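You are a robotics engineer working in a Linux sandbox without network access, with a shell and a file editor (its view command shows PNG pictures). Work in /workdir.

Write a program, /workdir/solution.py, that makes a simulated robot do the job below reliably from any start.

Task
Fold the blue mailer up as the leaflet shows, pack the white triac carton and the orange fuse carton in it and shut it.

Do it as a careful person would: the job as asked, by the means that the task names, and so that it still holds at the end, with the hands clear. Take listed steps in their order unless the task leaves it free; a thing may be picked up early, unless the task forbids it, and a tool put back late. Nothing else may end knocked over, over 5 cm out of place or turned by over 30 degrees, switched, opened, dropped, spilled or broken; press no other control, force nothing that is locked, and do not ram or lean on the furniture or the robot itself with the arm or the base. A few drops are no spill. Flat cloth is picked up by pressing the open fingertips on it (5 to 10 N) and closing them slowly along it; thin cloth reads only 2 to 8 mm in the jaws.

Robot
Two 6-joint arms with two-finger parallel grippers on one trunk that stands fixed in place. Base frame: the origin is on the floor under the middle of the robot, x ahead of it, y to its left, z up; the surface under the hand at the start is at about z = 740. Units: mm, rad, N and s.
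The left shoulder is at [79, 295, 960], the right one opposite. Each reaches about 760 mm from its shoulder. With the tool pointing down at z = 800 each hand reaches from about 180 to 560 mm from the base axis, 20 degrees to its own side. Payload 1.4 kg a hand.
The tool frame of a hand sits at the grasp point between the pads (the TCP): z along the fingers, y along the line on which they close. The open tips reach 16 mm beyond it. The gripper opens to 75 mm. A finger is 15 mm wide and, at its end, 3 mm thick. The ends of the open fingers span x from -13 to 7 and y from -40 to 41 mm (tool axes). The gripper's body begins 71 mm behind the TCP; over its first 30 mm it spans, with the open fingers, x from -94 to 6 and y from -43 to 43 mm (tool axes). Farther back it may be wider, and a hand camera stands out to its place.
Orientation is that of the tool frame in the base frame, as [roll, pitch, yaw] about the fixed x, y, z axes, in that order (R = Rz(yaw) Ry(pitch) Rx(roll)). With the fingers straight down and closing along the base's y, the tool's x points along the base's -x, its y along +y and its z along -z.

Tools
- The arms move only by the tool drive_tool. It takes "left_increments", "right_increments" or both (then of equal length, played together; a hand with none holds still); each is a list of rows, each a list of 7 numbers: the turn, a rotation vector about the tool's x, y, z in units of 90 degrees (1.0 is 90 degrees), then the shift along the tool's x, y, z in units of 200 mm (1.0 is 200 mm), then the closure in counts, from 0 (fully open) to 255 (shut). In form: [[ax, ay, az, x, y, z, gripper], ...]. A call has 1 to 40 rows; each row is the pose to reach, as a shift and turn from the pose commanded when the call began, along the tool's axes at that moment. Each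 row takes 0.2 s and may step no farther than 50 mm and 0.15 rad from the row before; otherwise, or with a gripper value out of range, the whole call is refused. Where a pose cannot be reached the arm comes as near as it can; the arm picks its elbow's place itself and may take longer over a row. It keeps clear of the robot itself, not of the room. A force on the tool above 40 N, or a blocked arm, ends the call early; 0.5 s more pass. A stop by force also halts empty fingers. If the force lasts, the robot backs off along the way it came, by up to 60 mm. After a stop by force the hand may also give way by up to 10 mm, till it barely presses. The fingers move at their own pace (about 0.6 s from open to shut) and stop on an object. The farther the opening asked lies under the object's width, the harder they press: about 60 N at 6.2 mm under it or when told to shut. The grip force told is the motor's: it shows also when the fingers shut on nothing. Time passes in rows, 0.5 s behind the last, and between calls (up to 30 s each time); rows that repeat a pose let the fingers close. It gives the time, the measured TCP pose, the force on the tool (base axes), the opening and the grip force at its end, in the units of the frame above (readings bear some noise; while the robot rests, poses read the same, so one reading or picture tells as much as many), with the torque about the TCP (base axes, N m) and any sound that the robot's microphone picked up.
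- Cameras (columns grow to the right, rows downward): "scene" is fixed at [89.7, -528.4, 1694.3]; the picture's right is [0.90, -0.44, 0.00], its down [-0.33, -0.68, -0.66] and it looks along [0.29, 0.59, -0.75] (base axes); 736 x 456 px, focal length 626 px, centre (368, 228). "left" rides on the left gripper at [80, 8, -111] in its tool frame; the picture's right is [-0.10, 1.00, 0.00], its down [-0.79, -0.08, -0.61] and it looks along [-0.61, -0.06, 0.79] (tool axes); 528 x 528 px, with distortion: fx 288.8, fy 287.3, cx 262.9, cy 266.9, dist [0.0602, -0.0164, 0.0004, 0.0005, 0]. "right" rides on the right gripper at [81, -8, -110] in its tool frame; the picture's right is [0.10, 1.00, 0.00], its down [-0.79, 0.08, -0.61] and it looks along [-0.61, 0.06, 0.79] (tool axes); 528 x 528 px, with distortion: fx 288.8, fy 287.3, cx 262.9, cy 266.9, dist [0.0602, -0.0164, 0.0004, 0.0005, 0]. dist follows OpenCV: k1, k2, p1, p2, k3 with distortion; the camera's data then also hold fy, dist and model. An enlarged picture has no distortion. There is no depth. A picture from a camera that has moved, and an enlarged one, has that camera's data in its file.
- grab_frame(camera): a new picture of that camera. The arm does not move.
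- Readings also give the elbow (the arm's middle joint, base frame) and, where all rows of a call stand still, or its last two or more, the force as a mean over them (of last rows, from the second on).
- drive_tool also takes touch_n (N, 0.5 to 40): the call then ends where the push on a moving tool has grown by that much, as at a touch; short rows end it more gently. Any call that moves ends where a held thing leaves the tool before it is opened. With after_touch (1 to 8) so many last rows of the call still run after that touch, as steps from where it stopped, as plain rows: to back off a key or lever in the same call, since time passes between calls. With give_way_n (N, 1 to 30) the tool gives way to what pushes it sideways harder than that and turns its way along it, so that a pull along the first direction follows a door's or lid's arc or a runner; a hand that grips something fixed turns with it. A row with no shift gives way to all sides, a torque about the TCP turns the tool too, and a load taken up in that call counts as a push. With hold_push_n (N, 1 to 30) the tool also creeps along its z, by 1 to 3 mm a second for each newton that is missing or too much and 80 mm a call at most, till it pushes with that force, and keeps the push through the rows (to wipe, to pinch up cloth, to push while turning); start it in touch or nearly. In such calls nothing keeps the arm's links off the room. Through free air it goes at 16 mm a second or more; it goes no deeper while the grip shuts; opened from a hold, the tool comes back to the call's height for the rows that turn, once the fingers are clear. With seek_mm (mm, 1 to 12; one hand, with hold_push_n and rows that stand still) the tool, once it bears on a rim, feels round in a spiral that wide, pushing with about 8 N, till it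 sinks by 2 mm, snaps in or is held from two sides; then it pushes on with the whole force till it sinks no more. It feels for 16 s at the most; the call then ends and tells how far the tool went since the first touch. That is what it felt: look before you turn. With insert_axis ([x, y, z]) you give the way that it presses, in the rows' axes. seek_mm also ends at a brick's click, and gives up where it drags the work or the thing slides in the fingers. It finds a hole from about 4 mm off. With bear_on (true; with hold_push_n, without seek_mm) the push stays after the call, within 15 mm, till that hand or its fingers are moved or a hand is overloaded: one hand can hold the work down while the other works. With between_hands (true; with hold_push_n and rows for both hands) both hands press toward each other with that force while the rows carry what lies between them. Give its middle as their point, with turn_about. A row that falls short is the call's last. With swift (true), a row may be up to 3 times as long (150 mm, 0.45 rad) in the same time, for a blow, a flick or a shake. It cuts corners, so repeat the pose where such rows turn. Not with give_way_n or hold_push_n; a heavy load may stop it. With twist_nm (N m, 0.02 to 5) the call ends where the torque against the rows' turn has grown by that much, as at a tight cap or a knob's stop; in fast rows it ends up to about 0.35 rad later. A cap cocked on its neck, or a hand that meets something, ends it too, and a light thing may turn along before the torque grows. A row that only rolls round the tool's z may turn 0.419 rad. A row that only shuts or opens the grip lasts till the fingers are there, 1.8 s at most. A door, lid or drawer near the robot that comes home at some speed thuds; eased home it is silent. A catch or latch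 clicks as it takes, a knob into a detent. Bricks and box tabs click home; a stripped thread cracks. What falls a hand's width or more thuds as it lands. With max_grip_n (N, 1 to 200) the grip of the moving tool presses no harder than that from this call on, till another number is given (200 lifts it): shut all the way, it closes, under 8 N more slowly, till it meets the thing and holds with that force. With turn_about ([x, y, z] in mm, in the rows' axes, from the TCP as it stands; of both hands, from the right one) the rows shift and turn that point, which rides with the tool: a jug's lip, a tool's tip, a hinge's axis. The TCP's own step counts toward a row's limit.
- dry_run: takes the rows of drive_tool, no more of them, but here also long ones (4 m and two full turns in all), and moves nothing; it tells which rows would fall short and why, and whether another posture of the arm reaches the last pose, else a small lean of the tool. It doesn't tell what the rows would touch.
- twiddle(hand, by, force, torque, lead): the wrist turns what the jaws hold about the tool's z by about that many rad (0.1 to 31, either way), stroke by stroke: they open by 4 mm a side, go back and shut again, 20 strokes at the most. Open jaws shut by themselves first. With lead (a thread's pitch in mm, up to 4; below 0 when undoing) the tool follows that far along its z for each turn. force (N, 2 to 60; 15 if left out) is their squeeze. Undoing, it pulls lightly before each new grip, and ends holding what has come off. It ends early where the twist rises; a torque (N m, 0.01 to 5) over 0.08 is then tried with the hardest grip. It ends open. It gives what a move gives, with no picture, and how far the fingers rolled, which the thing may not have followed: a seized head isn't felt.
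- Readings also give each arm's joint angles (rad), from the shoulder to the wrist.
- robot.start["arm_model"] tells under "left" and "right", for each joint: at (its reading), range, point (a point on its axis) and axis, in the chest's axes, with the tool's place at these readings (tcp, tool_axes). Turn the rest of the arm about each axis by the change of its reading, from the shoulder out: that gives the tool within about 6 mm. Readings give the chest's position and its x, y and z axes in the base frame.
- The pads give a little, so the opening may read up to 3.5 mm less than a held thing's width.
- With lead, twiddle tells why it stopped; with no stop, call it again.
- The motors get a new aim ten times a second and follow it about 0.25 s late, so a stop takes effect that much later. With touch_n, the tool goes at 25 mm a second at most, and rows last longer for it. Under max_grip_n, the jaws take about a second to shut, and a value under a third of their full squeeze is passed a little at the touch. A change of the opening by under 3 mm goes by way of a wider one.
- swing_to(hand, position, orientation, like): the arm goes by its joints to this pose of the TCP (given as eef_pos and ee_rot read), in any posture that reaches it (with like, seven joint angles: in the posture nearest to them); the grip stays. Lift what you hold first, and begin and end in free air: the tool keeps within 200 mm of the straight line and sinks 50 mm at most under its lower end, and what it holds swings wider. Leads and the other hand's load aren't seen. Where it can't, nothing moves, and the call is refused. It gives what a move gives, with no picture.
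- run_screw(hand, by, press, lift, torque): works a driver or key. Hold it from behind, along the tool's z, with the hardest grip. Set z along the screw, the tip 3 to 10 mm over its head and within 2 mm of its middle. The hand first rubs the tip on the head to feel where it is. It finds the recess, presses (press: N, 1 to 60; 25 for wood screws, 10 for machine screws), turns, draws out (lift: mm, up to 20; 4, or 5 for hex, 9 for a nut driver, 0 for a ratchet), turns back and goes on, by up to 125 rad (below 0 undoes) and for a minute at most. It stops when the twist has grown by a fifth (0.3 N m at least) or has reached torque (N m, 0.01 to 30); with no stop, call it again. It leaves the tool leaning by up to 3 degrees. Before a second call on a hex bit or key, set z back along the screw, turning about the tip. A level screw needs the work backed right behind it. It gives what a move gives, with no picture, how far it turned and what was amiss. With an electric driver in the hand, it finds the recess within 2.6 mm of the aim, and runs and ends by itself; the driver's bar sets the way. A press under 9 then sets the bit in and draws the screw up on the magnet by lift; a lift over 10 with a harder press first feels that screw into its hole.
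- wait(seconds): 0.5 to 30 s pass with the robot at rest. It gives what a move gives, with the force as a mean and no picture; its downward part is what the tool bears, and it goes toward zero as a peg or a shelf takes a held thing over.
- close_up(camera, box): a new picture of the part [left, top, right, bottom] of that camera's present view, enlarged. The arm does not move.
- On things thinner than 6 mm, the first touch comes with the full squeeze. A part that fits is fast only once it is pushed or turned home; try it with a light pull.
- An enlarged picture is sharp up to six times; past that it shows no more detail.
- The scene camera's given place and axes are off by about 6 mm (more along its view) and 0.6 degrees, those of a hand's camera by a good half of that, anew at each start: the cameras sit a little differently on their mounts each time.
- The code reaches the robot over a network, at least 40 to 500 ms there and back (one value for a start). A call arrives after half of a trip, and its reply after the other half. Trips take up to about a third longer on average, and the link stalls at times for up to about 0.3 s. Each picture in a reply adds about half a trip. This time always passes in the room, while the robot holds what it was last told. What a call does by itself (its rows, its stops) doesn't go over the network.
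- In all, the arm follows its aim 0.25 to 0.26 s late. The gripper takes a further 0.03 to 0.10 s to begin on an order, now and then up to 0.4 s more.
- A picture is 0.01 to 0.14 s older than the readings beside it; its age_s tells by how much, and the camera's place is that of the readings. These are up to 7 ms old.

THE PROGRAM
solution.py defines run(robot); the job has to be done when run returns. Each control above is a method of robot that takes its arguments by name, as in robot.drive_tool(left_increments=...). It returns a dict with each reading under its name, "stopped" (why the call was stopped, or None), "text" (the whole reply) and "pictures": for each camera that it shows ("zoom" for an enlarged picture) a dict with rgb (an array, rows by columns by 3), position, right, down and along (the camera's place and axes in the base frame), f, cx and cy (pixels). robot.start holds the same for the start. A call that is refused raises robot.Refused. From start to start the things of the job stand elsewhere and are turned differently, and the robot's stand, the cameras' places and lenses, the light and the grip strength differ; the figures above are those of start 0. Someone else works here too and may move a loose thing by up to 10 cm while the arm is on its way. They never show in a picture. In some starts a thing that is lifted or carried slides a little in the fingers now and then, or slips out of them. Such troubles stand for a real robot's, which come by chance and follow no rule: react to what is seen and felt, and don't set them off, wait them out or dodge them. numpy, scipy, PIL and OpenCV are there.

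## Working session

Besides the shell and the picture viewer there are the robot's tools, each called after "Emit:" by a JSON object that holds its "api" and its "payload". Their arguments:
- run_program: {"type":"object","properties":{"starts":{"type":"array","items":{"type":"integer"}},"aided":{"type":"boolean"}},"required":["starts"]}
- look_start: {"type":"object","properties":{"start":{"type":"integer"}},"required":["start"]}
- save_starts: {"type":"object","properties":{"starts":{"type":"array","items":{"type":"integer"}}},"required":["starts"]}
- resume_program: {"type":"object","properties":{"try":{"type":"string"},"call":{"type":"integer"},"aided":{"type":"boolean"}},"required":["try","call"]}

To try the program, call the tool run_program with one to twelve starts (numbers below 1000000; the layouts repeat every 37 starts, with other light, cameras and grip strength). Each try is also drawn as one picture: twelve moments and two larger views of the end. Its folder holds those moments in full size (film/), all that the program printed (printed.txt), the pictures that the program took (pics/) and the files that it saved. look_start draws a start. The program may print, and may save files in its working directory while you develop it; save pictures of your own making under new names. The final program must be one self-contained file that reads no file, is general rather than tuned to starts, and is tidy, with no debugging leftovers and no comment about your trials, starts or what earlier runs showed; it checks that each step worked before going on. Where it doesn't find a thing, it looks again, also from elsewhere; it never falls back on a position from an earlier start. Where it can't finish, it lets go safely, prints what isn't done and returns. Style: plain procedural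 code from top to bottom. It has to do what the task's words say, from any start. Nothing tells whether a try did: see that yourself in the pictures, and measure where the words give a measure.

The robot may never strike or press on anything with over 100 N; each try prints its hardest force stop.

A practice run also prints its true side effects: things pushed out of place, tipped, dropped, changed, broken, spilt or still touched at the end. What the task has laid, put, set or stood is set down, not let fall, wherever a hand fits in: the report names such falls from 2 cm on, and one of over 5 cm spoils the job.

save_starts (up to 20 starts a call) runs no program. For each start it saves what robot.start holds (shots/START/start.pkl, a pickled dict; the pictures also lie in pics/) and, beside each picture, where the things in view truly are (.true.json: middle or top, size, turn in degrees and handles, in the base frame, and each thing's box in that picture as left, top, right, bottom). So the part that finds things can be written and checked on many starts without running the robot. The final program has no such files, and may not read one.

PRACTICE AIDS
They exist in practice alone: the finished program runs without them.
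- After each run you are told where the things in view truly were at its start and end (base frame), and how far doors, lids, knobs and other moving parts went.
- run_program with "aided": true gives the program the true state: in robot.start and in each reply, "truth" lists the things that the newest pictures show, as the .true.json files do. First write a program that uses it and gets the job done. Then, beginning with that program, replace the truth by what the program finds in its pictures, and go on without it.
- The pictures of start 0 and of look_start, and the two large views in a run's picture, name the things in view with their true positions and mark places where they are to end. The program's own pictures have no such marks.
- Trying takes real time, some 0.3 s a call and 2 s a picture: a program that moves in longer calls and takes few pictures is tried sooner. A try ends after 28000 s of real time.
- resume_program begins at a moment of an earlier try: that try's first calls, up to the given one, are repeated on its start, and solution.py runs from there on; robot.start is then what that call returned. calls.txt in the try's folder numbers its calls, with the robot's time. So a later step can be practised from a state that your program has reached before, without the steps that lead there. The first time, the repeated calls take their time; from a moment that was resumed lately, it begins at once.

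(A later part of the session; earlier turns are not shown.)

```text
truly, at the start (base frame, mm): blue mailer middle [394.0, 131.0, 741.0], turned -93.0 degrees; white triac carton middle [532.0, -106.0, 749.0], turned 108.0 degrees; blue mailer inside top [398.0, 130.0, 743.0], turned -93.0 degrees; orange fuse carton middle [369.0, -143.0, 749.0], turned -178.0 degrees; scrap tray middle [335.0, -455.0, 751.0], turned -90.0 degrees; blue mailer front wall middle [308.0, 135.0, 741.0], turned to 0.0 degrees (shut 90.0, open 0.0); blue mailer left front ear middle [314.0, 250.0, 741.0], turned to -0.0 degrees (shut 90.0, open 0.0); blue mailer left outer wall middle [400.0, 255.0, 741.0], turned to -0.0 degrees (shut 90.0, open 0.0); cartridge fuse middle [369.0, -630.0, 751.0], turned -90.0 degrees; blue mailer left wall top middle [402.0, 288.0, 741.0], turned to 0.0 degrees (shut 90.0, open 0.0); red thumb nut middle [503.0, -420.0, 790.0], turned -90.0 degrees; cartridge fuse middle [413.0, -630.0, 751.0], turned -90.0 degrees; fuse rest middle [390.0, -630.0, 745.0], turned -90.0 degrees; blue mailer back wall middle [481.0, 126.0, 741.0], turned to -0.0 degrees (shut 90.0, open 0.0); blue mailer left back ear middle [485.0, 241.0, 741.0], turned to 0.0 degrees (shut 90.0, open 0.0); blue mailer left inner wall middle [404.0, 322.0, 741.0], turned to 0.0 degrees (shut 90.0, open 0.0)
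truly, at the end (base frame, mm): white triac carton middle [406.0, 155.0, 752.0], turned 0.0 degrees; scrap tray middle [335.0, -455.0, 751.0], turned -90.0 degrees; scorched processor middle [335.0, -275.0, 757.0], turned -90.0 degrees; chip stand middle [335.0, -275.0, 747.0], turned -90.0 degrees; blue mailer left wall top middle [404.0, 215.0, 803.0], turned to 88.9 degrees (shut 90.0, open 0.0); blue mailer left front ear middle [371.0, 214.0, 772.0], turned to 89.5 degrees (shut 90.0, open 0.0); red thumb nut middle [503.0, -420.0, 790.0], turned -90.0 degrees; blue mailer left outer wall middle [404.0, 218.0, 772.0], turned to 89.5 degrees (shut 90.0, open 0.0); blue mailer left inner wall middle [404.0, 211.0, 773.0], turned to 90.4 degrees (shut 90.0, open 0.0); finned cooler middle [503.0, -370.0, 780.0], turned -90.0 degrees; blue mailer left lid wing middle [405.0, 207.0, 778.0], turned to 89.0 degrees (shut 90.0, open 0.0); cartridge fuse middle [369.0, -630.0, 751.0], turned -90.0 degrees; red thumb nut middle [503.0, -320.0, 790.0], turned -90.0 degrees; processor middle [503.0, -370.0, 764.0], turned -90.0 degrees; mainboard middle [495.0, -370.0, 760.0], turned -90.0 degrees; fuse rest middle [390.0, -630.0, 745.0], turned -90.0 degrees
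truly, parts that move: blue mailer front wall turns from 90 (shut) to 0 (open) degrees: 0 at the start, 0 to 145.9 on the way, 86.7 at the end; blue mailer left front ear turns from 90 (shut) to 0 (open) degrees: -0 at the start, -26.5 to 155.1 on the way, 89.5 at the end; blue mailer left outer wall turns from 90 (shut) to 0 (open) degrees: -0 at the start, -0 to 90.4 on the way, 89.5 at the end; blue mailer left wall top turns from 90 (shut) to 0 (open) degrees: 0 at the start, 0 to 98.7 on the way, 88.9 at the end; blue mailer back wall turns from 90 (shut) to 0 (open) degrees: -0 at the start, -0 to 147.6 on the way, 91.3 at the end; blue mailer left back ear turns from 90 (shut) to 0 (open) degrees: 0 at the start, -27.8 to 150.3 on the way, 89.5 at the end; blue mailer left inner wall turns from 90 (shut) to 0 (open) degrees: 0 at the start, 0 to 111.3 on the way, 90.4 at the end; blue mailer right front ear turns from 90 (shut) to 0 (open) degrees: -0 at the start, -18.6 to 152 on the way, 89.5 at the end
The mailer is folded, packed and shut.

start 14: the program ran to its end; ended at 1055 s after 531 calls; force stops 0; side effects: none; picture: runs/065_start14/film.png
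truly, at the start (base frame, mm): blue mailer middle [353.0, 217.0, 741.0], turned -89.0 degrees; white triac carton middle [314.0, -62.0, 749.0], turned -84.0 degrees; blue mailer inside top [357.0, 217.0, 743.0], turned -89.0 degrees; orange fuse carton middle [563.0, -55.0, 749.0], turned 113.0 degrees; scrap tray middle [335.0, -355.0, 751.0], turned -90.0 degrees; blue mailer front wall middle [266.0, 216.0, 741.0], turned to -0.0 degrees (shut 90.0, open 0.0); blue mailer left front ear middle [265.0, 331.0, 741.0], turned to -0.0 degrees (shut 90.0, open 0.0); blue mailer left outer wall middle [351.0, 341.0, 741.0], turned to -0.0 degrees (shut 90.0, open 0.0); blue mailer back wall middle [440.0, 219.0, 741.0], turned to -0.0 degrees (shut 90.0, open 0.0); cartridge fuse middle [369.0, -530.0, 751.0], turned -90.0 degrees; blue mailer right front ear middle [269.0, 101.0, 741.0], turned to -0.0 degrees (shut 90.0, open 0.0); blue mailer left wall top middle [350.0, 375.0, 741.0], turned to 0.0 degrees (shut 90.0, open 0.0); blue mailer right outer wall middle [355.0, 93.0, 741.0], turned to -0.0 degrees (shut 90.0, open 0.0); blue mailer left back ear middle [437.0, 334.0, 741.0], turned to 0.0 degrees (shut 90.0, open 0.0); fuse rest middle [390.0, -530.0, 745.0], turned -90.0 degrees; cartridge fuse middle [413.0, -530.0, 751.0], turned -90.0 degrees
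truly, at the end (base frame, mm): white triac carton middle [402.0, 162.0, 752.0], turned -179.0 degrees; scrap tray middle [335.0, -355.0, 751.0], turned -90.0 degrees; cartridge fuse middle [369.0, -530.0, 751.0], turned -90.0 degrees; fuse rest middle [390.0, -530.0, 745.0], turned -90.0 degrees; blue mailer left wall top middle [393.0, 216.0, 803.0], turned to 81.9 degrees (shut 90.0, open 0.0); blue mailer left front ear middle [360.0, 216.0, 772.0], turned to 89.5 degrees (shut 90.0, open 0.0); ring choke middle [365.0, -600.0, 746.0], turned -90.0 degrees; blue mailer left outer wall middle [393.0, 220.0, 772.0], turned to 89.6 degrees (shut 90.0, open 0.0); blue mailer left inner wall middle [393.0, 212.0, 773.0], turned to 97.3 degrees (shut 90.0, open 0.0); blue mailer left lid wing middle [393.0, 208.0, 778.0], turned to 90.4 degrees (shut 90.0, open 0.0); red thumb nut middle [503.0, -320.0, 790.0], turned -90.0 degrees; ring choke middle [425.0, -600.0, 746.0], turned -90.0 degrees; scorched processor middle [335.0, -175.0, 757.0], turned -90.0 degrees; chip stand middle [335.0, -175.0, 747.0], turned -90.0 degrees; triac module middle [365.0, -665.0, 757.0], turned -90.0 degrees; finned cooler middle [503.0, -270.0, 780.0], turned -90.0 degrees
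truly, parts that move: blue mailer front wall turns from 90 (shut) to 0 (open) degrees: -0 at the start, -0 to 145.9 on the way, 87 at the end; blue mailer left front ear turns from 90 (shut) to 0 (open) degrees: -0 at the start, -26.7 to 152.8 on the way, 89.5 at the end; blue mailer left outer wall turns from 90 (shut) to 0 (open) degrees: -0 at the start, -0 to 90.4 on the way, 89.6 at the end; blue mailer back wall turns from 90 (shut) to 0 (open) degrees: -0 at the start, -0 to 148 on the way, 91.3 at the end; blue mailer right front ear turns from 90 (shut) to 0 (open) degrees: -0 at the start, -19.8 to 150.1 on the way, 89.5 at the end; blue mailer left wall top turns from 90 (shut) to 0 (open) degrees: 0 at the start, 0 to 99.1 on the way, 81.9 at the end; blue mailer right outer wall turns from 90 (shut) to 0 (open) degrees: -0 at the start, -0 to 90.4 on the way, 89.6 at the end; blue mailer left back ear turns from 90 (shut) to 0 (open) degrees: 0 at the start, -27.8 to 153.7 on the way, 89.5 at the end
The mailer is folded, packed and shut.

start 15: the program ran to its end; ended at 869 s after 456 calls; force stops 0; side effects: none; picture: runs/065_start15/film.png
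truly, at the start (base frame, mm): blue mailer middle [395.0, 89.0, 741.0], turned -86.0 degrees; white triac carton middle [431.0, -225.0, 749.0], turned -122.0 degrees; blue mailer inside top [399.0, 89.0, 743.0], turned -86.0 degrees; orange fuse carton middle [676.0, -140.0, 749.0], turned 146.0 degrees; blue mailer front wall middle [309.0, 82.0, 741.0], turned to -0.0 degrees (shut 90.0, open 0.0); scrap tray middle [385.0, -505.0, 751.0], turned -90.0 degrees; blue mailer left front ear middle [302.0, 197.0, 741.0], turned to -0.0 degrees (shut 90.0, open 0.0); blue mailer right front ear middle [318.0, -32.0, 741.0], turned to -0.0 degrees (shut 90.0, open 0.0); blue mailer left outer wall middle [387.0, 212.0, 741.0], turned to -0.0 degrees (shut 90.0, open 0.0); blue mailer right outer wall middle [404.0, -35.0, 741.0], turned to -0.0 degrees (shut 90.0, open 0.0); blue mailer left wall top middle [384.0, 246.0, 741.0], turned to 0.0 degrees (shut 90.0, open 0.0); blue mailer back wall middle [482.0, 95.0, 741.0], turned to -0.0 degrees (shut 90.0, open 0.0); cartridge fuse middle [419.0, -680.0, 751.0], turned -90.0 degrees; blue mailer right wall top middle [407.0, -69.0, 741.0], turned to 0.0 degrees (shut 90.0, open 0.0); blue mailer left back ear middle [473.0, 209.0, 741.0], turned to 0.0 degrees (shut 90.0, open 0.0); fuse rest middle [440.0, -680.0, 745.0], turned -90.0 degrees
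truly, at the end (base frame, mm): white triac carton middle [386.0, 168.0, 752.0], turned -178.0 degrees; scorched processor middle [385.0, -325.0, 757.0], turned -90.0 degrees; scrap tray middle [385.0, -505.0, 751.0], turned -90.0 degrees; chip stand middle [385.0, -325.0, 747.0], turned -90.0 degrees; blue mailer left wall top middle [377.0, 222.0, 803.0], turned to 80.6 degrees (shut 90.0, open 0.0); blue mailer left front ear middle [345.0, 221.0, 772.0], turned to 89.5 degrees (shut 90.0, open 0.0); blue mailer left outer wall middle [377.0, 226.0, 772.0], turned to 89.6 degrees (shut 90.0, open 0.0); blue mailer left inner wall middle [378.0, 219.0, 774.0], turned to 98.7 degrees (shut 90.0, open 0.0); blue mailer left lid wing middle [378.0, 214.0, 778.0], turned to 91.1 degrees (shut 90.0, open 0.0); red thumb nut middle [553.0, -370.0, 790.0], turned -90.0 degrees; red thumb nut middle [553.0, -470.0, 790.0], turned -90.0 degrees; finned cooler middle [553.0, -420.0, 780.0], turned -90.0 degrees; processor middle [553.0, -420.0, 764.0], turned -90.0 degrees; mainboard middle [545.0, -420.0, 760.0], turned -90.0 degrees; blue mailer front wall middle [324.0, 129.0, 772.0], turned to 87.4 degrees (shut 90.0, open 0.0); blue mailer tuck flap middle [328.0, 130.0, 772.0], turned to 89.1 degrees (shut 90.0, open 0.0)
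truly, parts that move: blue mailer front wall turns from 90 (shut) to 0 (open) degrees: -0 at the start, -0.3 to 145.7 on the way, 87.4 at the end; blue mailer left front ear turns from 90 (shut) to 0 (open) degrees: -0 at the start, -25.8 to 155.1 on the way, 89.5 at the end; blue mailer right front ear turns from 90 (shut) to 0 (open) degrees: -0 at the start, -18.6 to 154 on the way, 89.5 at the end; blue mailer left outer wall turns from 90 (shut) to 0 (open) degrees: -0 at the start, -0.1 to 90.4 on the way, 89.6 at the end; blue mailer right outer wall turns from 90 (shut) to 0 (open) degrees: -0 at the start, -0 to 90.4 on the way, 89.6 at the end; blue mailer left wall top turns from 90 (shut) to 0 (open) degrees: 0 at the start, 0 to 98.6 on the way, 80.6 at the end; blue mailer back wall turns from 90 (shut) to 0 (open) degrees: -0 at the start, -0 to 148 on the way, 91.3 at the end; blue mailer right wall top turns from 90 (shut) to 0 (open) degrees: 0 at the start, -0.1 to 98.6 on the way, 83.4 at the end
The mailer is folded, packed and shut.

start 16: the program ran to its end; ended at 481 s after 236 calls; force stops 0; side effects: none; picture: runs/065_start16/film.png
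truly, at the start (base frame, mm): blue mailer middle [344.0, 189.0, 741.0], turned -91.0 degrees; white triac carton middle [406.0, -176.0, 749.0], turned -93.0 degrees; blue mailer inside top [348.0, 189.0, 743.0], turned -91.0 degrees; orange fuse carton middle [537.0, -52.0, 749.0], turned 33.0 degrees; scrap tray middle [335.0, -405.0, 751.0], turned -90.0 degrees; blue mailer front wall middle [258.0, 190.0, 741.0], turned to -0.0 degrees (shut 90.0, open 0.0); blue mailer left outer wall middle [346.0, 313.0, 741.0], turned to -0.0 degrees (shut 90.0, open 0.0); blue mailer left front ear middle [260.0, 304.0, 741.0], turned to -0.0 degrees (shut 90.0, open 0.0); blue mailer back wall middle [431.0, 188.0, 741.0], turned to -0.0 degrees (shut 90.0, open 0.0); blue mailer left wall top middle [346.0, 346.0, 741.0], turned to 0.0 degrees (shut 90.0, open 0.0); blue mailer left back ear middle [431.0, 303.0, 741.0], turned to 0.0 degrees (shut 90.0, open 0.0); blue mailer left inner wall middle [346.0, 380.0, 741.0], turned to 0.0 degrees (shut 90.0, open 0.0); blue mailer right outer wall middle [343.0, 65.0, 741.0], turned to -0.0 degrees (shut 90.0, open 0.0); blue mailer right front ear middle [257.0, 75.0, 741.0], turned to -0.0 degrees (shut 90.0, open 0.0); red thumb nut middle [503.0, -370.0, 790.0], turned -90.0 degrees; cartridge fuse middle [369.0, -580.0, 751.0], turned -90.0 degrees
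truly, at the end (base frame, mm): blue mailer middle [391.0, 130.0, 741.0], turned -87.0 degrees; white triac carton middle [514.0, -173.0, 749.0], turned -164.0 degrees; blue mailer inside top [395.0, 131.0, 743.0], turned -87.0 degrees; orange fuse carton middle [576.0, -92.0, 749.0], turned 22.0 degrees; scrap tray middle [335.0, -405.0, 751.0], turned -90.0 degrees; blue mailer left inner wall middle [381.0, 321.0, 742.0], turned to -0.0 degrees (shut 90.0, open 0.0); cartridge fuse middle [369.0, -580.0, 751.0], turned -90.0 degrees; blue mailer left wall top middle [383.0, 288.0, 742.0], turned to -0.0 degrees (shut 90.0, open 0.0); scorched processor middle [335.0, -225.0, 757.0], turned -90.0 degrees; blue mailer left front ear middle [300.0, 240.0, 742.0], turned to 0.0 degrees (shut 90.0, open 0.0); red thumb nut middle [503.0, -370.0, 790.0], turned -90.0 degrees; chip stand middle [335.0, -225.0, 747.0], turned -90.0 degrees; fuse rest middle [390.0, -580.0, 745.0], turned -90.0 degrees; cartridge fuse middle [413.0, -580.0, 751.0], turned -90.0 degrees; blue mailer left outer wall middle [385.0, 254.0, 742.0], turned to 0.0 degrees (shut 90.0, open 0.0); finned cooler middle [503.0, -320.0, 780.0], turned -90.0 degrees
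truly, parts that move: blue mailer front wall turns from 90 (shut) to 0 (open) degrees: -0 at the start, -0 to -0 on the way, -0 at the end; blue mailer left outer wall turns from 90 (shut) to 0 (open) degrees: -0 at the start, -0 to -0 on the way, 0 at the end; blue mailer left front ear turns from 90 (shut) to 0 (open) degrees: -0 at the start, -0 to -0 on the way, 0 at the end; blue mailer back wall turns from 90 (shut) to 0 (open) degrees: -0 at the start, -0 to -0 on the way, 0 at the end; blue mailer left wall top turns from 90 (shut) to 0 (open) degrees: 0 at the start, 0 to 0 on the way, -0 at the end; blue mailer left back ear turns from 90 (shut) to 0 (open) degrees: 0 at the start, 0 to 0.7 on the way, 0.3 at the end; blue mailer left inner wall turns from 90 (shut) to 0 (open) degrees: 0 at the start, 0 to 0 on the way, -0 at the end; blue mailer right outer wall turns from 90 (shut) to 0 (open) degrees: -0 at the start, -0 to -0 on the way, 0 at the end
Not done: fold the mailer, pack the cartons, shut the lid (the flat mailer could not be brought to its working place).

start 17: the program ran to its end; ended at 979 s after 490 calls; force stops 0; side effects: none; picture: runs/065_start17/film.png
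truly, at the start (base frame, mm): blue mailer middle [445.0, 59.0, 741.0], turned -83.0 degrees; white triac carton middle [737.0, -190.0, 749.0], turned -68.0 degrees; blue mailer inside top [449.0, 59.0, 743.0], turned -83.0 degrees; orange fuse carton middle [563.0, -239.0, 749.0], turned 164.0 degrees; blue mailer left front ear middle [346.0, 162.0, 741.0], turned to -0.0 degrees (shut 90.0, open 0.0); blue mailer front wall middle [359.0, 48.0, 741.0], turned to -0.0 degrees (shut 90.0, open 0.0); scrap tray middle [435.0, -505.0, 751.0], turned -90.0 degrees; blue mailer left outer wall middle [430.0, 182.0, 741.0], turned to -0.0 degrees (shut 90.0, open 0.0); blue mailer left wall top middle [425.0, 215.0, 741.0], turned to 0.0 degrees (shut 90.0, open 0.0); blue mailer left inner wall middle [421.0, 248.0, 741.0], turned to 0.0 degrees (shut 90.0, open 0.0); cartridge fuse middle [469.0, -680.0, 751.0], turned -90.0 degrees; blue mailer right front ear middle [375.0, -66.0, 741.0], turned to -0.0 degrees (shut 90.0, open 0.0); blue mailer left back ear middle [516.0, 184.0, 741.0], turned to 0.0 degrees (shut 90.0, open 0.0); fuse rest middle [490.0, -680.0, 745.0], turned -90.0 degrees; blue mailer back wall middle [532.0, 70.0, 741.0], turned to -0.0 degrees (shut 90.0, open 0.0); cartridge fuse middle [513.0, -680.0, 751.0], turned -90.0 degrees
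truly, at the end (base frame, mm): scorched processor middle [435.0, -325.0, 757.0], turned -90.0 degrees; scrap tray middle [435.0, -505.0, 751.0], turned -90.0 degrees; chip stand middle [435.0, -325.0, 747.0], turned -90.0 degrees; blue mailer left wall top middle [395.0, 219.0, 803.0], turned to 84.3 degrees (shut 90.0, open 0.0); blue mailer left front ear middle [362.0, 218.0, 772.0], turned to 89.5 degrees (shut 90.0, open 0.0); blue mailer left outer wall middle [395.0, 223.0, 772.0], turned to 89.6 degrees (shut 90.0, open 0.0); blue mailer left inner wall middle [395.0, 216.0, 773.0], turned to 95.0 degrees (shut 90.0, open 0.0); blue mailer left lid wing middle [396.0, 211.0, 778.0], turned to 89.8 degrees (shut 90.0, open 0.0); blue mailer front wall middle [341.0, 127.0, 772.0], turned to 87.5 degrees (shut 90.0, open 0.0); blue mailer tuck flap middle [345.0, 127.0, 771.0], turned to 88.4 degrees (shut 90.0, open 0.0); blue mailer lid middle [399.0, 129.0, 800.0], turned to 91.1 degrees (shut 90.0, open 0.0); red thumb nut middle [603.0, -370.0, 790.0], turned -90.0 degrees; red thumb nut middle [603.0, -470.0, 790.0], turned -90.0 degrees; finned cooler middle [603.0, -420.0, 780.0], turned -90.0 degrees; cartridge fuse middle [469.0, -680.0, 751.0], turned -90.0 degrees; blue mailer back wall middle [455.0, 132.0, 772.0], turned to 91.3 degrees (shut 90.0, open 0.0)
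truly, parts that move: blue mailer left front ear turns from 90 (shut) to 0 (open) degrees: -0 at the start, -27.7 to 156.2 on the way, 89.5 at the end; blue mailer front wall turns from 90 (shut) to 0 (open) degrees: -0 at the start, -2 to 146.3 on the way, 87.5 at the end; blue mailer left outer wall turns from 90 (shut) to 0 (open) degrees: -0 at the start, -0.2 to 90.4 on the way, 89.6 at the end; blue mailer left wall top turns from 90 (shut) to 0 (open) degrees: 0 at the start, 0 to 98.9 on the way, 84.3 at the end; blue mailer left inner wall turns from 90 (shut) to 0 (open) degrees: 0 at the start, 0 to 111.2 on the way, 95 at the end; blue mailer right front ear turns from 90 (shut) to 0 (open) degrees: -0 at the start, -20.7 to 153 on the way, 89.5 at the end; blue mailer left back ear turns from 90 (shut) to 0 (open) degrees: 0 at the start, -27.8 to 149 on the way, 89.5 at the end; blue mailer back wall turns from 90 (shut) to 0 (open) degrees: -0 at the start, -0 to 148.1 on the way, 91.3 at the end
The mailer is folded, packed and shut.

start 18: the program ran to its end; ended at 909 s after 485 calls; force stops 1, the hardest at 40 N; side effects: none; picture: runs/065_start18/film.png
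truly, at the start (base frame, mm): blue mailer middle [444.0, 114.0, 741.0], turned -94.0 degrees; white triac carton middle [422.0, -176.0, 749.0], turned -90.0 degrees; blue mailer inside top [448.0, 114.0, 743.0], turned -94.0 degrees; orange fuse carton middle [607.0, -224.0, 749.0], turned -84.0 degrees; scrap tray middle [385.0, -455.0, 751.0], turned -90.0 degrees; blue mailer front wall middle [358.0, 120.0, 741.0], turned to 0.0 degrees (shut 90.0, open 0.0); cartridge fuse middle [419.0, -630.0, 751.0], turned -90.0 degrees; blue mailer right front ear middle [351.0, 6.0, 741.0], turned to -0.0 degrees (shut 90.0, open 0.0); fuse rest middle [440.0, -630.0, 745.0], turned -90.0 degrees; cartridge fuse middle [463.0, -630.0, 751.0], turned -90.0 degrees; blue mailer left front ear middle [367.0, 235.0, 741.0], turned to -0.0 degrees (shut 90.0, open 0.0); ring choke middle [415.0, -700.0, 746.0], turned -90.0 degrees; blue mailer right outer wall middle [435.0, -10.0, 741.0], turned to -0.0 degrees (shut 90.0, open 0.0); blue mailer left outer wall middle [454.0, 238.0, 741.0], turned to -0.0 degrees (shut 90.0, open 0.0); red thumb nut middle [553.0, -420.0, 790.0], turned -90.0 degrees; blue mailer right wall top middle [433.0, -44.0, 741.0], turned to 0.0 degrees (shut 90.0, open 0.0)
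truly, at the end (base frame, mm): scrap tray middle [385.0, -455.0, 751.0], turned -90.0 degrees; scorched processor middle [385.0, -275.0, 757.0], turned -90.0 degrees; chip stand middle [385.0, -275.0, 747.0], turned -90.0 degrees; blue mailer left wall top middle [396.0, 218.0, 803.0], turned to 81.3 degrees (shut 90.0, open 0.0); blue mailer left front ear middle [363.0, 219.0, 772.0], turned to 89.5 degrees (shut 90.0, open 0.0); blue mailer left outer wall middle [396.0, 221.0, 772.0], turned to 89.6 degrees (shut 90.0, open 0.0); blue mailer left inner wall middle [396.0, 214.0, 774.0], turned to 97.9 degrees (shut 90.0, open 0.0); blue mailer left lid wing middle [396.0, 207.0, 778.0], turned to 95.1 degrees (shut 90.0, open 0.0); cartridge fuse middle [419.0, -630.0, 751.0], turned -90.0 degrees; red thumb nut middle [553.0, -420.0, 790.0], turned -90.0 degrees; finned cooler middle [553.0, -370.0, 780.0], turned -90.0 degrees; fuse rest middle [440.0, -630.0, 745.0], turned -90.0 degrees; red thumb nut middle [553.0, -320.0, 790.0], turned -90.0 degrees; processor middle [553.0, -370.0, 764.0], turned -90.0 degrees; blue mailer front wall middle [335.0, 129.0, 772.0], turned to 87.1 degrees (shut 90.0, open 0.0); blue mailer tuck flap middle [339.0, 129.0, 771.0], turned to 88.4 degrees (shut 90.0, open 0.0)
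truly, parts that move: blue mailer front wall turns from 90 (shut) to 0 (open) degrees: 0 at the start, 0 to 146.1 on the way, 87.1 at the end; blue mailer right front ear turns from 90 (shut) to 0 (open) degrees: -0 at the start, -19 to 153.4 on the way, 89.5 at the end; blue mailer left front ear turns from 90 (shut) to 0 (open) degrees: -0 at the start, -27.2 to 155.7 on the way, 89.5 at the end; blue mailer right outer wall turns from 90 (shut) to 0 (open) degrees: -0 at the start, -0 to 90.4 on the way, 89.6 at the end; blue mailer left outer wall turns from 90 (shut) to 0 (open) degrees: -0 at the start, -0.1 to 90.4 on the way, 89.6 at the end; blue mailer right wall top turns from 90 (shut) to 0 (open) degrees: 0 at the start, 0 to 98.7 on the way, 82.8 at the end; blue mailer left wall top turns from 90 (shut) to 0 (open) degrees: 0 at the start, 0 to 99.2 on the way, 81.3 at the end; blue mailer back wall turns from 90 (shut) to 0 (open) degrees: -0 at the start, -0 to 147.2 on the way, 91.2 at the end
The mailer is folded, packed and shut.
```

```bash
cd /workdir; for s in 7 8 11 4; do echo == $s; sed -n '/SAVED wingleft/,/let_go/p' runs/065_start$s/log.txt | cut -c1-200; done
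```

```text
== 7
SAVED wingleft call 426 t 1008.3
hold_top:1763 #427 r [143 -11 114] off [ 4 -1  0] F [-2  0 -2] g0.0/37 lid=-0
press_down:1346 #428 r [92 -3 73] off [ 3 -3 -1] F [0 0 0] g0.0/37 
press_down:1347 #429 r [140 -41   1] off [ 50 -41 -63] F [ 0  0 -1] g0.0/37 
shut_lid:1858 #430 l [-130   18  247] off [ 0 -2 -3] F [0 0 1] g74.5/0 
pinch_and_turn:1777 #431 l [-92  48 247] off [ 1 -2  0] F [0 0 1] g39.5/0 
pinch_and_turn:1778 #432 l [-80  61 233] off [-1 -3  1] F [0 1 0] g39.5/0 
pinch_and_turn:1779 #433 l [-43  62 194] off [ 3 -2 -1] F [-1  0  2] g39.5/0 
pinch_and_turn:1780 #434 l [-43  61 194] off [ 3 -2 -1] F [-1  0  2] g2.3/51 lid=2
pinch_and_turn:1783 #435 l [-44  28 189] off [ 2 -3 -1] F [0 0 0] g2.3/52 lid=13 flap=24
pinch_and_turn:1784 #436 l [-44  41 177] off [ 2  0 -1] F [-1 -1  0] g2.3/52 blue[391, 128, 741, -89, 0] lid=6 flap=76 orange[395, 93, 752, 1, 0] white[396, 161, 752, -179, 0]
pinch_and_turn:1785 #437 l [-47  38 191] off [-1  1  3] F [ 0 -1  0] g2.3/51 blue[388, 131, 743, -87, 1] flap=43 orange[392, 96, 753, 3, 1] white[392, 164, 754, -178, 1]
pinch_and_turn:1786 #438 l [-47  37 191] off [-1  0  3] F [ 1  1 -1] g30.0/0 blue[388, 131, 741, -87, 0] lid=2 flap=40 white[392, 164, 752, -177, 0]
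pinch_and_turn:1787 #439 l [-76  13 213] off [0 0 1] F [ 0 -1  1] g30.0/0 
sweep:1807 #440 l [-25  68 214] off [1 0 3] F [ 0  0 -1] g20.1/0 
sweep:1808 #441 l [-26  14 189] off [0 0 0] F [ 0  0 -3] g39.9/0 back=91 lid=14 flap=55
sweep:1809 #442 l [-27  25 175] off [-1 -5  2] F [ 1  1 -4] g47.1/0 lid=10 flap=83
sweep:1810 #443 l [-27  47 164] off [-1 -6  5] F [ 1  2 -5] g44.5/1 blue[388, 131, 743, -87, 2] lid=2 flap=109 white[392, 164, 754, -177, 2]
shut_lid:1865 #444 l [-26  32 161] off [-2 -6  5] F [ 1  1 -3] g35.3/1 blue[388, 131, 741, -87, 0] lid=4 white[392, 164, 752, -177, 0]
shut_lid:1865 #445 l [-25  32 161] off [-1 -8  5] F [ 1  1 -2] g31.5/1 
shut_lid:1865 #446 l [-24  32 161] off [ 0 -8  5] F [ 1  1 -2] g30.0/1 flap=110
shut_lid:1865 #447 l [-23  21 156] off [ 1 -6  5] F [ 1  0 -4] g27.4/2 lid=12 flap=115
   NOTE #448 ['stopped in row 3 (left hand): the held thing left the tool; the commanded pose is now the measured one']
shut_lid:1865 #449 l [-23   4 149] off [ 1 -7  4] F [ 1  0 -4] g27.0/2 lid=23
   NOTE #450 ['stopped in row 3 (left hand): the held thing left the tool; the commanded pose is now the measured one']
shut_lid:1865 #451 l [-22 -13 136] off [  2 -12   0] F [ 2  3 -7] g25.5/2 lid=36 flap=111
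   NOTE #452 ['stopped in row 2 (left hand): the held thing left the tool; the commanded pose is now the measured one']
shut_lid:1865 #453 l [-22 -14 136] off [  2 -13   0] F [ 2  3 -6] g23.9/2 
shut_lid:1865 #454 l [-21 -22 124] off [  3 -10  -2] F [ 1  3 -4] g23.6/2 blue[392, 129, 741, -87, 0] lid=47 orange[396, 94, 752, 3, 0] white[396, 163, 752, -177, 0]
shut_lid:1865 #455 l [-21 -27 112] off [ 3 -6  0] F [ 2  5 -7] g23.6/2 blue[396, 129, 741, -88, 0] lid=55 flap=109 orange[400, 94, 752, 2, 0] white[400, 163, 752, -178, 0]
shut_lid:1865 #456 l [-21 -27 112] off [ 3 -6  0] F [ 3  5 -7] g25.5/2 blue[398, 129, 741, -88, 0] flap=102 orange[402, 94, 752, 2, 0] white[403, 163, 752, -178, 0]
shut_lid:1865 #457 l [-21 -33  97] off [ 3 -7 -5] F [ 0  0 -1] g27.0/2 blue[401, 129, 741, -89, 0] lid=65 flap=92 orange[404, 93, 752, 1, 0] white[406, 163, 752, -179, 0]
shut_lid:1865 #458 l [-21 -36  89] off [ 3 -6 -4] F [ 0  2 -2] g27.0/1 lid=70 flap=88
shut_lid:1873 #459 l [-25 -56  87] off [-1  2 -2] F [-1 -2  2] g60.4/0 blue[398, 130, 741, -87, 0] lid=74 flap=66 orange[401, 94, 752, 3, 0] white[401, 164, 752, -177, 0]
shut_lid:1875 #460 l [-25 -60  74] off [-2  0 -2] F [-1 -1 -1] g60.4/0 blue[396, 130, 741, -87, 0] lid=82 flap=62
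shut_lid:1875 #461 l [-25 -61  66] off [-1  1  4] F [ 2  1 -7] g60.0/0 lid=86 flap=33
shut_lid:1875 #462 l [-27 -61  64] off [-3  1  2] F [  1   0 -12] g60.0/0 flap=21
shut_lid:1877 #464 l [-24 -59  69] off [0 3 0] F [-1 -1  2] g60.0/0 blue[398, 129, 741, -87, 0] flap=34
shut_lid:1878 #465 l [-25 -64 130] off [-1 -2  0] F [0 0 1] g60.0/0 lid=54 flap=36
draw_back:1353 #466 r [168 -12 124] off [-2 -2  0] F [2 0 2] g0.0/37 
stand_by:1272 #468 r [221 -22 131] off [ 1 -2  1] F [ 0  0 -1] g0.0/37 
view_box:1279 #470 l [-102  -71  183] off [ 0 -2  0] F [0 0 0] g74.9/0 
  MEASURE #471 l True moved [12.3  1.7  1.8] {'lid': 50} err [ 1.8  2.5 -0.6]
stand_by:1272 #472 l [-219  -22  129] off [ 1 -2 -1] F [0 0 1] g74.9/0 
Not done: shut the lid (the lid does not stay shut).
let_go:1902 #473 l [-220  -22  129] off [ 0 -2 -1] F [0 0 1] g74.9/0 
== 8
SAVED wingleft call 406 t 936.7
hold_top:1763 #407 r [140 -12 114] off [ 1 -2  0] F [0 0 1] g0.0/42 
press_down:1346 #408 r [88 -1 75] off [-1 -1  1] F [0 0 0] g0.0/42 
press_down:1347 #409 r [94 -4 60] off [ 4 -4 -4] F [  0   0 -15] g0.0/42 
shut_lid:1858 #410 l [-131   20  247] off [-1  0 -3] F [0 0 1] g74.9/0 
pinch_and_turn:1777 #411 l [-93  50 246] off [0 0 0] F [0 0 1] g40.0/0 
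pinch_and_turn:1778 #412 l [-79  63 232] off [ 1 -1  0] F [0 0 1] g40.0/0 
pinch_and_turn:1779 #413 l [-46  63 193] off [ 0 -1 -2] F [0 0 0] g40.0/0 
pinch_and_turn:1780 #414 l [-45  63 193] off [ 1 -1 -2] F [-1  0  1] g2.2/56 lid=2
pinch_and_turn:1783 #415 l [-46  25 187] off [ 0 -6 -3] F [ 1  3 -2] g2.2/56 lid=14 flap=22
pinch_and_turn:1784 #416 l [-46  41 178] off [ 0 -1  0] F [0 1 0] g2.2/56 lid=2 flap=75
pinch_and_turn:1785 #417 l [-47  36 187] off [-1 -1 -2] F [ 0  1 -1] g1.9/56 lid=6 flap=41
pinch_and_turn:1786 #418 l [-45  37 190] off [1 0 1] F [ 1  1 -1] g30.1/0 lid=1 flap=38
pinch_and_turn:1787 #419 l [-76  13 212] off [0 0 0] F [-1 -1  1] g30.1/0 
sweep:1807 #420 l [-27  67 212] off [-1 -1  1] F [0 0 0] g19.8/0 
sweep:1808 #421 l [-26  12 189] off [ 0 -2  0] F [ 0  0 -2] g39.0/0 back=91 lid=14 flap=54
sweep:1809 #422 l [-27  24 175] off [-1 -5  2] F [ 1  2 -5] g47.0/1 lid=11 flap=79
sweep:1810 #423 l [-27  44 163] off [-1 -9  4] F [ 1  3 -5] g44.2/2 lid=1 flap=109
shut_lid:1865 #424 l [-26  31 163] off [-2 -7  6] F [ 2  1 -4] g35.2/1 lid=6 flap=106
shut_lid:1865 #425 l [-25  31 162] off [-1 -9  6] F [ 1  2 -3] g31.4/1 
shut_lid:1865 #426 l [-24  34 163] off [ 0 -8  7] F [ 1  2 -4] g27.5/1 flap=109
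shut_lid:1865 #427 l [-22  19 157] off [ 2 -8  6] F [ 2  1 -6] g26.2/3 lid=13 flap=113
shut_lid:1865 #428 l [-22  19 157] off [ 2 -9  5] F [ 1  1 -3] g24.3/3 flap=115 orange[370, 88, 752, 0, 0] white[368, 159, 752, -179, 0]
shut_lid:1865 #429 l [-22   5 149] off [ 2 -9  3] F [ 2  1 -6] g27.5/2 Lwing=94 lid=22
shut_lid:1865 #430 l [-22 -12 135] off [  2 -12  -1] F [ 1  1 -4] g25.6/2 blue[365, 126, 741, -89, 0] lid=36
shut_lid:1865 #431 l [-22 -20 124] off [ 2 -9 -2] F [ 2  4 -7] g22.4/2 lid=45 flap=119 white[370, 158, 752, -180, 0]
shut_lid:1865 #432 l [-21 -26 113] off [ 3 -5  1] F [ 4  7 -9] g24.0/2 blue[370, 125, 741, -89, 0] lid=53 flap=116 orange[375, 87, 752, 0, 0] white[373, 158, 752, -180, 0]
shut_lid:1865 #433 l [-21 -25 113] off [ 2 -4  1] F [ 3  6 -8] g25.6/3 blue[372, 125, 741, -90, 0] flap=111 white[375, 159, 752, 180, 0]
shut_lid:1865 #434 l [-22 -25 112] off [ 2 -3  1] F [ 3  5 -7] g27.2/1 flap=108
shut_lid:1865 #435 l [-21 -29 101] off [ 3 -2  0] F [-1 -1  0] g28.8/1 blue[376, 125, 741, -91, 0] lid=61 flap=102 orange[380, 86, 752, -2, 0] white[380, 159, 752, 179, 0]
shut_lid:1865 #436 l [-21 -29 101] off [ 3 -2  0] F [ 1  2 -4] g30.7/2 flap=100
shut_lid:1865 #437 l [-22 -33  91] off [ 2 -3 -1] F [ 0  1 -1] g32.0/2 blue[378, 125, 741, -91, 0] lid=67 flap=92
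shut_lid:1865 #438 l [-23 -36  81] off [ 1 -4 -3] F [ 0  1 -1] g31.7/1 lid=73 flap=84 white[382, 159, 752, 178, 0]
shut_lid:1873 #439 l [-24 -52  88] off [0 2 0] F [-1 -2  1] g60.2/1 blue[373, 126, 741, -89, 0] flap=69 orange[377, 87, 752, 0, 0] white[375, 160, 752, -179, 0]
shut_lid:1875 #440 l [-24 -56  74] off [-1  1 -1] F [-1 -1 -1] g60.2/1 lid=81
shut_lid:1875 #441 l [-24 -56  66] off [0 2 4] F [ 2  1 -8] g59.8/0 lid=86 flap=38
shut_lid:1875 #442 l [-25 -58  65] off [-1  1  3] F [  2   1 -13] g60.2/0 flap=35
shut_lid:1877 #444 l [-23 -55  70] off [1 3 0] F [ 0 -1  1] g60.2/0 lid=84 flap=50
shut_lid:1878 #445 l [-25 -58 130] off [-1  0  0] F [0 0 0] g60.2/0 lid=53
draw_back:1353 #446 r [170 -10 124] off [1 0 0] F [0 0 0] g0.0/42 
stand_by:1272 #447 r [222 -21 131] off [ 2 -1  1] F [-1  0 -1] g0.0/42 
view_box:1279 #448 l [-100  -70  185] off [1 0 2] F [ 0  1 -2] g74.9/0 
  MEASURE #449 l True moved [10.  -0.1  0. ] {'lid': 50} err [2.  1.1 0.1]
stand_by:1272 #450 l [-221  -21  129] off [-1 -1 -1] F [0 0 0] g74.9/0 
Not done: shut the lid (the lid does not stay shut).
let_go:1902 #451 l [-221  -22  129] off [-1 -2 -1] F [0 0 0] g74.9/0 
== 11
SAVED wingleft call 468 t 903.9
hold_top:1763 #469 r [142 -11 113] off [ 2 -1 -1] F [-1  0 -1] g0.0/40 
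press_down:1346 #470 r [90 -2 74] off [ 1 -2  0] F [0 0 0] g0.0/42 
press_down:1347 #471 r [93 -1 63] off [ 4 -1 -1] F [ -1   0 -16] g0.0/42 
shut_lid:1858 #472 l [-130   20  249] off [ 0  0 -1] F [0 0 0] g75.0/0 
pinch_and_turn:1777 #473 l [-94  49 245] off [-2 -1 -2] F [0 0 0] g40.1/0 
pinch_and_turn:1778 #474 l [-80  65 232] off [-1  1  0] F [ 0 -1  0] g40.1/0 
pinch_and_turn:1779 #475 l [-47  62 193] off [-1 -1 -2] F [0 0 0] g40.1/0 
pinch_and_turn:1780 #476 l [-47  63 193] off [-1  0 -2] F [ 0 -1  1] g2.1/56 lid=4
pinch_and_turn:1783 #477 l [-47  26 187] off [-1 -5 -3] F [ 1  2 -1] g2.1/56 lid=17 flap=20
pinch_and_turn:1784 #478 l [-47  40 176] off [-1 -2 -2] F [ 1  2 -1] g2.1/56 lid=5 flap=76
pinch_and_turn:1785 #479 l [-48  36 186] off [-2 -1 -2] F [0 0 0] g2.1/56 lid=10 flap=40
pinch_and_turn:1786 #480 l [-48  36 188] off [-2  0  0] F [ 2  2 -2] g30.0/0 lid=4 flap=38
pinch_and_turn:1787 #481 l [-77  13 213] off [-1  0  2] F [ 2  2 -2] g30.0/0 
sweep:1807 #482 l [-26  68 217] off [0 0 7] F [ 1  0 -2] g19.9/0 
sweep:1808 #483 l [-27  14 189] off [-1  0 -1] F [ 0  0 -2] g38.8/0 back=87 lid=18 flap=57
sweep:1809 #484 l [-27  25 173] off [-1 -5  1] F [ 1  1 -3] g46.9/0 lid=13 flap=82
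sweep:1810 #485 l [-27  45 161] off [-1 -8  2] F [ 0  2 -3] g43.9/1 lid=3 flap=108
shut_lid:1865 #486 l [-26  34 161] off [-2 -4  5] F [ 1  1 -2] g35.3/2 lid=8 flap=104
shut_lid:1865 #487 l [-26  34 161] off [-2 -5  5] F [ 1  1 -2] g32.7/3 
shut_lid:1865 #488 l [-26  35 161] off [-2 -5  5] F [ 1  1 -3] g29.8/4 flap=107
shut_lid:1865 #489 l [-24  21 156] off [ 0 -5  5] F [ 1  0 -4] g28.1/2 lid=18
shut_lid:1865 #490 l [-24   3 147] off [ 0 -8  2] F [ 2  1 -5] g27.9/2 lid=29
shut_lid:1865 #491 l [-23 -16 132] off [  1 -14  -4] F [ 2  2 -5] g26.8/2 lid=43 flap=102
shut_lid:1865 #492 l [-23 -17 131] off [  1 -16  -5] F [ 1  1 -3] g25.3/2 
shut_lid:1865 #493 l [-23 -27 118] off [  1 -15  -7] F [ 1  3 -4] g15.2/4 blue[401, 108, 741, -90, 0] lid=58 orange[404, 72, 752, -1, 0] white[401, 140, 752, 180, 0]
shut_lid:1865 #494 l [-23 -27 119] off [  1 -14  -6] F [ 1  3 -4] g26.2/0 lid=56 flap=92
shut_lid:1865 #495 l [-23 -33 104] off [  1 -12  -8] F [ 2  4 -5] g25.8/3 lid=64
shut_lid:1865 #496 l [-23 -30 101] off [ 1 -4 -1] F [ 3  5 -6] g25.5/0 blue[404, 108, 741, -91, 0] lid=70 flap=88 orange[406, 72, 752, -2, 0] white[405, 140, 752, 179, 0]
shut_lid:1865 #497 l [-22 -30 100] off [ 2 -4 -1] F [ 1  3 -5] g27.7/5 
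shut_lid:1865 #498 l [-22 -32  98] off [ 2 -2  5] F [  5   8 -10] g29.6/7 
shut_lid:1865 #499 l [-21 -26  97] off [ 3  5 12] F [ 3  5 -8] g31.2/9 blue[411, 108, 741, -94, 0] orange[411, 71, 752, -5, 0] white[413, 140, 752, 176, 0]
shut_lid:1865 #500 l [-21 -27  96] off [ 3  5 12] F [ 3  5 -8] g34.2/6 
shut_lid:1865 #501 l [-23 -35  83] off [ 1 -1  0] F [ 2  3 -5] g36.1/1 lid=79 flap=74
shut_lid:1873 #502 l [-25 -53  88] off [-1  1  0] F [ 0 -1  0] g60.4/1 lid=81 flap=61
shut_lid:1875 #503 l [-26 -56  74] off [-2  1 -1] F [ 0 -1 -2] g60.4/1 lid=88 flap=49
shut_lid:1875 #504 l [-26 -57  65] off [-2  2  3] F [ 2  0 -7] g60.2/0 lid=92 flap=20
shut_lid:1875 #505 l [-28 -57  61] off [-4  2 -1] F [ 0 -1 -9] g60.4/0 lid=94 flap=3
shut_lid:1877 #507 l [-25 -56  71] off [-1  2  1] F [ 1  0 -1] g60.2/0 lid=90 flap=19
shut_lid:1878 #508 l [-26 -57 129] off [-2  2  0] F [0 0 0] g60.2/0 back=85 lid=60
draw_back:1353 #509 r [170  -9 122] off [ 0  1 -2] F [0 0 0] g0.0/41 
stand_by:1272 #510 r [220 -18 130] off [0 2 0] F [0 0 1] g0.0/41 
view_box:1279 #511 l [-102  -70  184] off [0 0 1] F [0 0 0] g75.0/0 flap=21
  MEASURE #512 l True moved [13.1  2.7 -5.3] {'lid': 56} err [-0.1  0.3  0.3]
stand_by:1272 #513 l [-221  -21  130] off [-1 -1  0] F [0 0 0] g75.0/0 
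Not done: shut the lid (the lid does not stay shut).
let_go:1902 #514 l [-221  -21  130] off [-1 -1  0] F [0 0 0] g75.0/0 
== 4
SAVED wingleft call 431 t 894.5
hold_top:1763 #432 r [141 -10 113] off [ 1  0 -1] F [0 0 0] g0.0/44 
press_down:1346 #433 r [92  0 74] off [2 0 0] F [-1  0 -1] g0.0/43 
press_down:1347 #434 r [94 -3 61] off [ 5 -3 -3] F [ -1   0 -16] g0.0/43 
shut_lid:1858 #435 l [-129   18  248] off [ 1 -2 -2] F [-1  0  1] g74.9/0 
pinch_and_turn:1777 #436 l [-94  48 244] off [-1 -2 -2] F [0 0 1] g39.8/0 
pinch_and_turn:1778 #437 l [-79  65 231] off [ 1  0 -1] F [0 0 1] g39.8/0 
pinch_and_turn:1779 #438 l [-47  65 194] off [-1  1 -1] F [ 0  0 -1] g39.8/0 
pinch_and_turn:1780 #439 l [-47  65 192] off [-1  2 -3] F [0 0 0] g1.9/59 lid=3
pinch_and_turn:1783 #440 l [-47  26 187] off [-1 -5 -3] F [ 2  3 -2] g2.2/59 back=88 lid=14 flap=20
pinch_and_turn:1784 #441 l [-47  40 175] off [-1 -1 -3] F [1 2 0] g1.9/58 lid=3 flap=76
pinch_and_turn:1785 #442 l [-48  36 186] off [-2 -1 -2] F [-1 -2  1] g1.9/59 lid=6 flap=41
pinch_and_turn:1786 #443 l [-48  37 187] off [-2  0 -1] F [ 0 -1  0] g30.0/0 lid=1 flap=38
pinch_and_turn:1787 #444 l [-77  11 211] off [-1 -2  0] F [ 0  1 -1] g30.0/0 
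sweep:1807 #445 l [-26  68 210] off [ 0  0 -1] F [0 0 0] g19.9/0 blue[391, 119, 741, -90, 0]
sweep:1808 #446 l [-26  16 193] off [0 2 3] F [ 1  0 -4] g38.9/0 back=91 lid=14 flap=51
sweep:1809 #447 l [-26  28 177] off [ 0 -2  5] F [ 1  1 -5] g46.8/0 flap=71
sweep:1810 #448 l [-26  45 167] off [ 0 -8  8] F [ 1  2 -6] g44.2/1 lid=4 flap=99
shut_lid:1865 #449 l [-25  33 165] off [-1 -5  9] F [ 2  1 -5] g34.8/1 lid=8
shut_lid:1865 #450 l [-25  33 166] off [-1 -7 10] F [ 1  1 -5] g30.0/0 
shut_lid:1865 #451 l [-24  33 166] off [ 0 -9 10] F [ 2  2 -6] g26.4/2 lid=6 flap=101
shut_lid:1865 #452 l [-24  21 161] off [ 0 -7  9] F [ 1  1 -6] g22.8/3 lid=13 flap=108
shut_lid:1865 #453 l [-23  21 161] off [ 1 -8  9] F [ 1  1 -5] g22.1/2 
shut_lid:1865 #454 l [-23  21 161] off [ 1 -9  9] F [ 1  1 -5] g20.4/3 flap=112
shut_lid:1865 #455 l [-23   7 153] off [ 1 -9  7] F [ 2  1 -7] g19.4/4 lid=23 flap=115
shut_lid:1865 #456 l [-22 -11 139] off [  2 -13   2] F [ 2  2 -7] g19.4/4 lid=36
shut_lid:1865 #457 l [-22 -24 124] off [  2 -14  -3] F [ 2  4 -6] g19.7/5 lid=48 orange[394, 81, 752, -1, 0]
shut_lid:1865 #458 l [-23 -30 107] off [  1 -11  -6] F [ 2  5 -6] g23.0/2 lid=57
shut_lid:1865 #459 l [-23 -35  93] off [  1 -10 -10] F [-1  0  0] g19.7/7 blue[393, 119, 741, -91, 0] lid=67 flap=121 white[396, 153, 752, -1, 0]
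shut_lid:1865 #460 l [-23 -35  93] off [  1 -10 -10] F [-1  0  0] g23.8/2 flap=112
shut_lid:1865 #461 l [-24 -36  88] off [ 0 -8 -7] F [ 1  3 -4] g22.3/4 lid=69 flap=116
shut_lid:1865 #462 l [-23 -37  86] off [ 1 -8 -8] F [ 0  2 -3] g26.6/2 flap=108
shut_lid:1873 #463 l [-24 -51  91] off [0 7 2] F [ 0 -2 -1] g60.0/1 flap=102
shut_lid:1875 #464 l [-24 -58  75] off [0 3 0] F [-1 -2 -2] g60.0/0 lid=80 flap=98
shut_lid:1875 #465 l [-25 -61  59] off [-2  2 -3] F [ 0 -1 -2] g60.0/1 lid=90 flap=89
shut_lid:1875 #466 l [-27 -62  57] off [-3  1 -5] F [-1 -2 -4] g60.0/1 
shut_lid:1877 #468 l [-24 -62  70] off [-1  0  0] F [0 0 0] g60.0/0 
shut_lid:1878 #469 l [-25 -62 130] off [-1  0  0] F [1 0 0] g60.0/0 
draw_back:1353 #470 r [169 -10 122] off [-1  0 -2] F [1 0 1] g0.0/43 
stand_by:1272 #471 r [220 -20 128] off [ 0  0 -2] F [0 0 1] g0.0/44 
view_box:1279 #472 l [-102  -69  184] off [0 0 1] F [ 0  1 -1] g74.9/0 
  MEASURE #473 l True moved [ 2.5  1.5 -0.9] {'lid': 104} err [-0.4 -1.2 -0.9]
stand_by:1272 #474 l [-220  -20  129] off [ 0  0 -1] F [0 0 0] g74.9/0 
The mailer is folded, packed and shut.
let_go:1902 #475 l [-220  -20  129] off [ 0  0 -1] F [0 0 0] g74.9/0 
```

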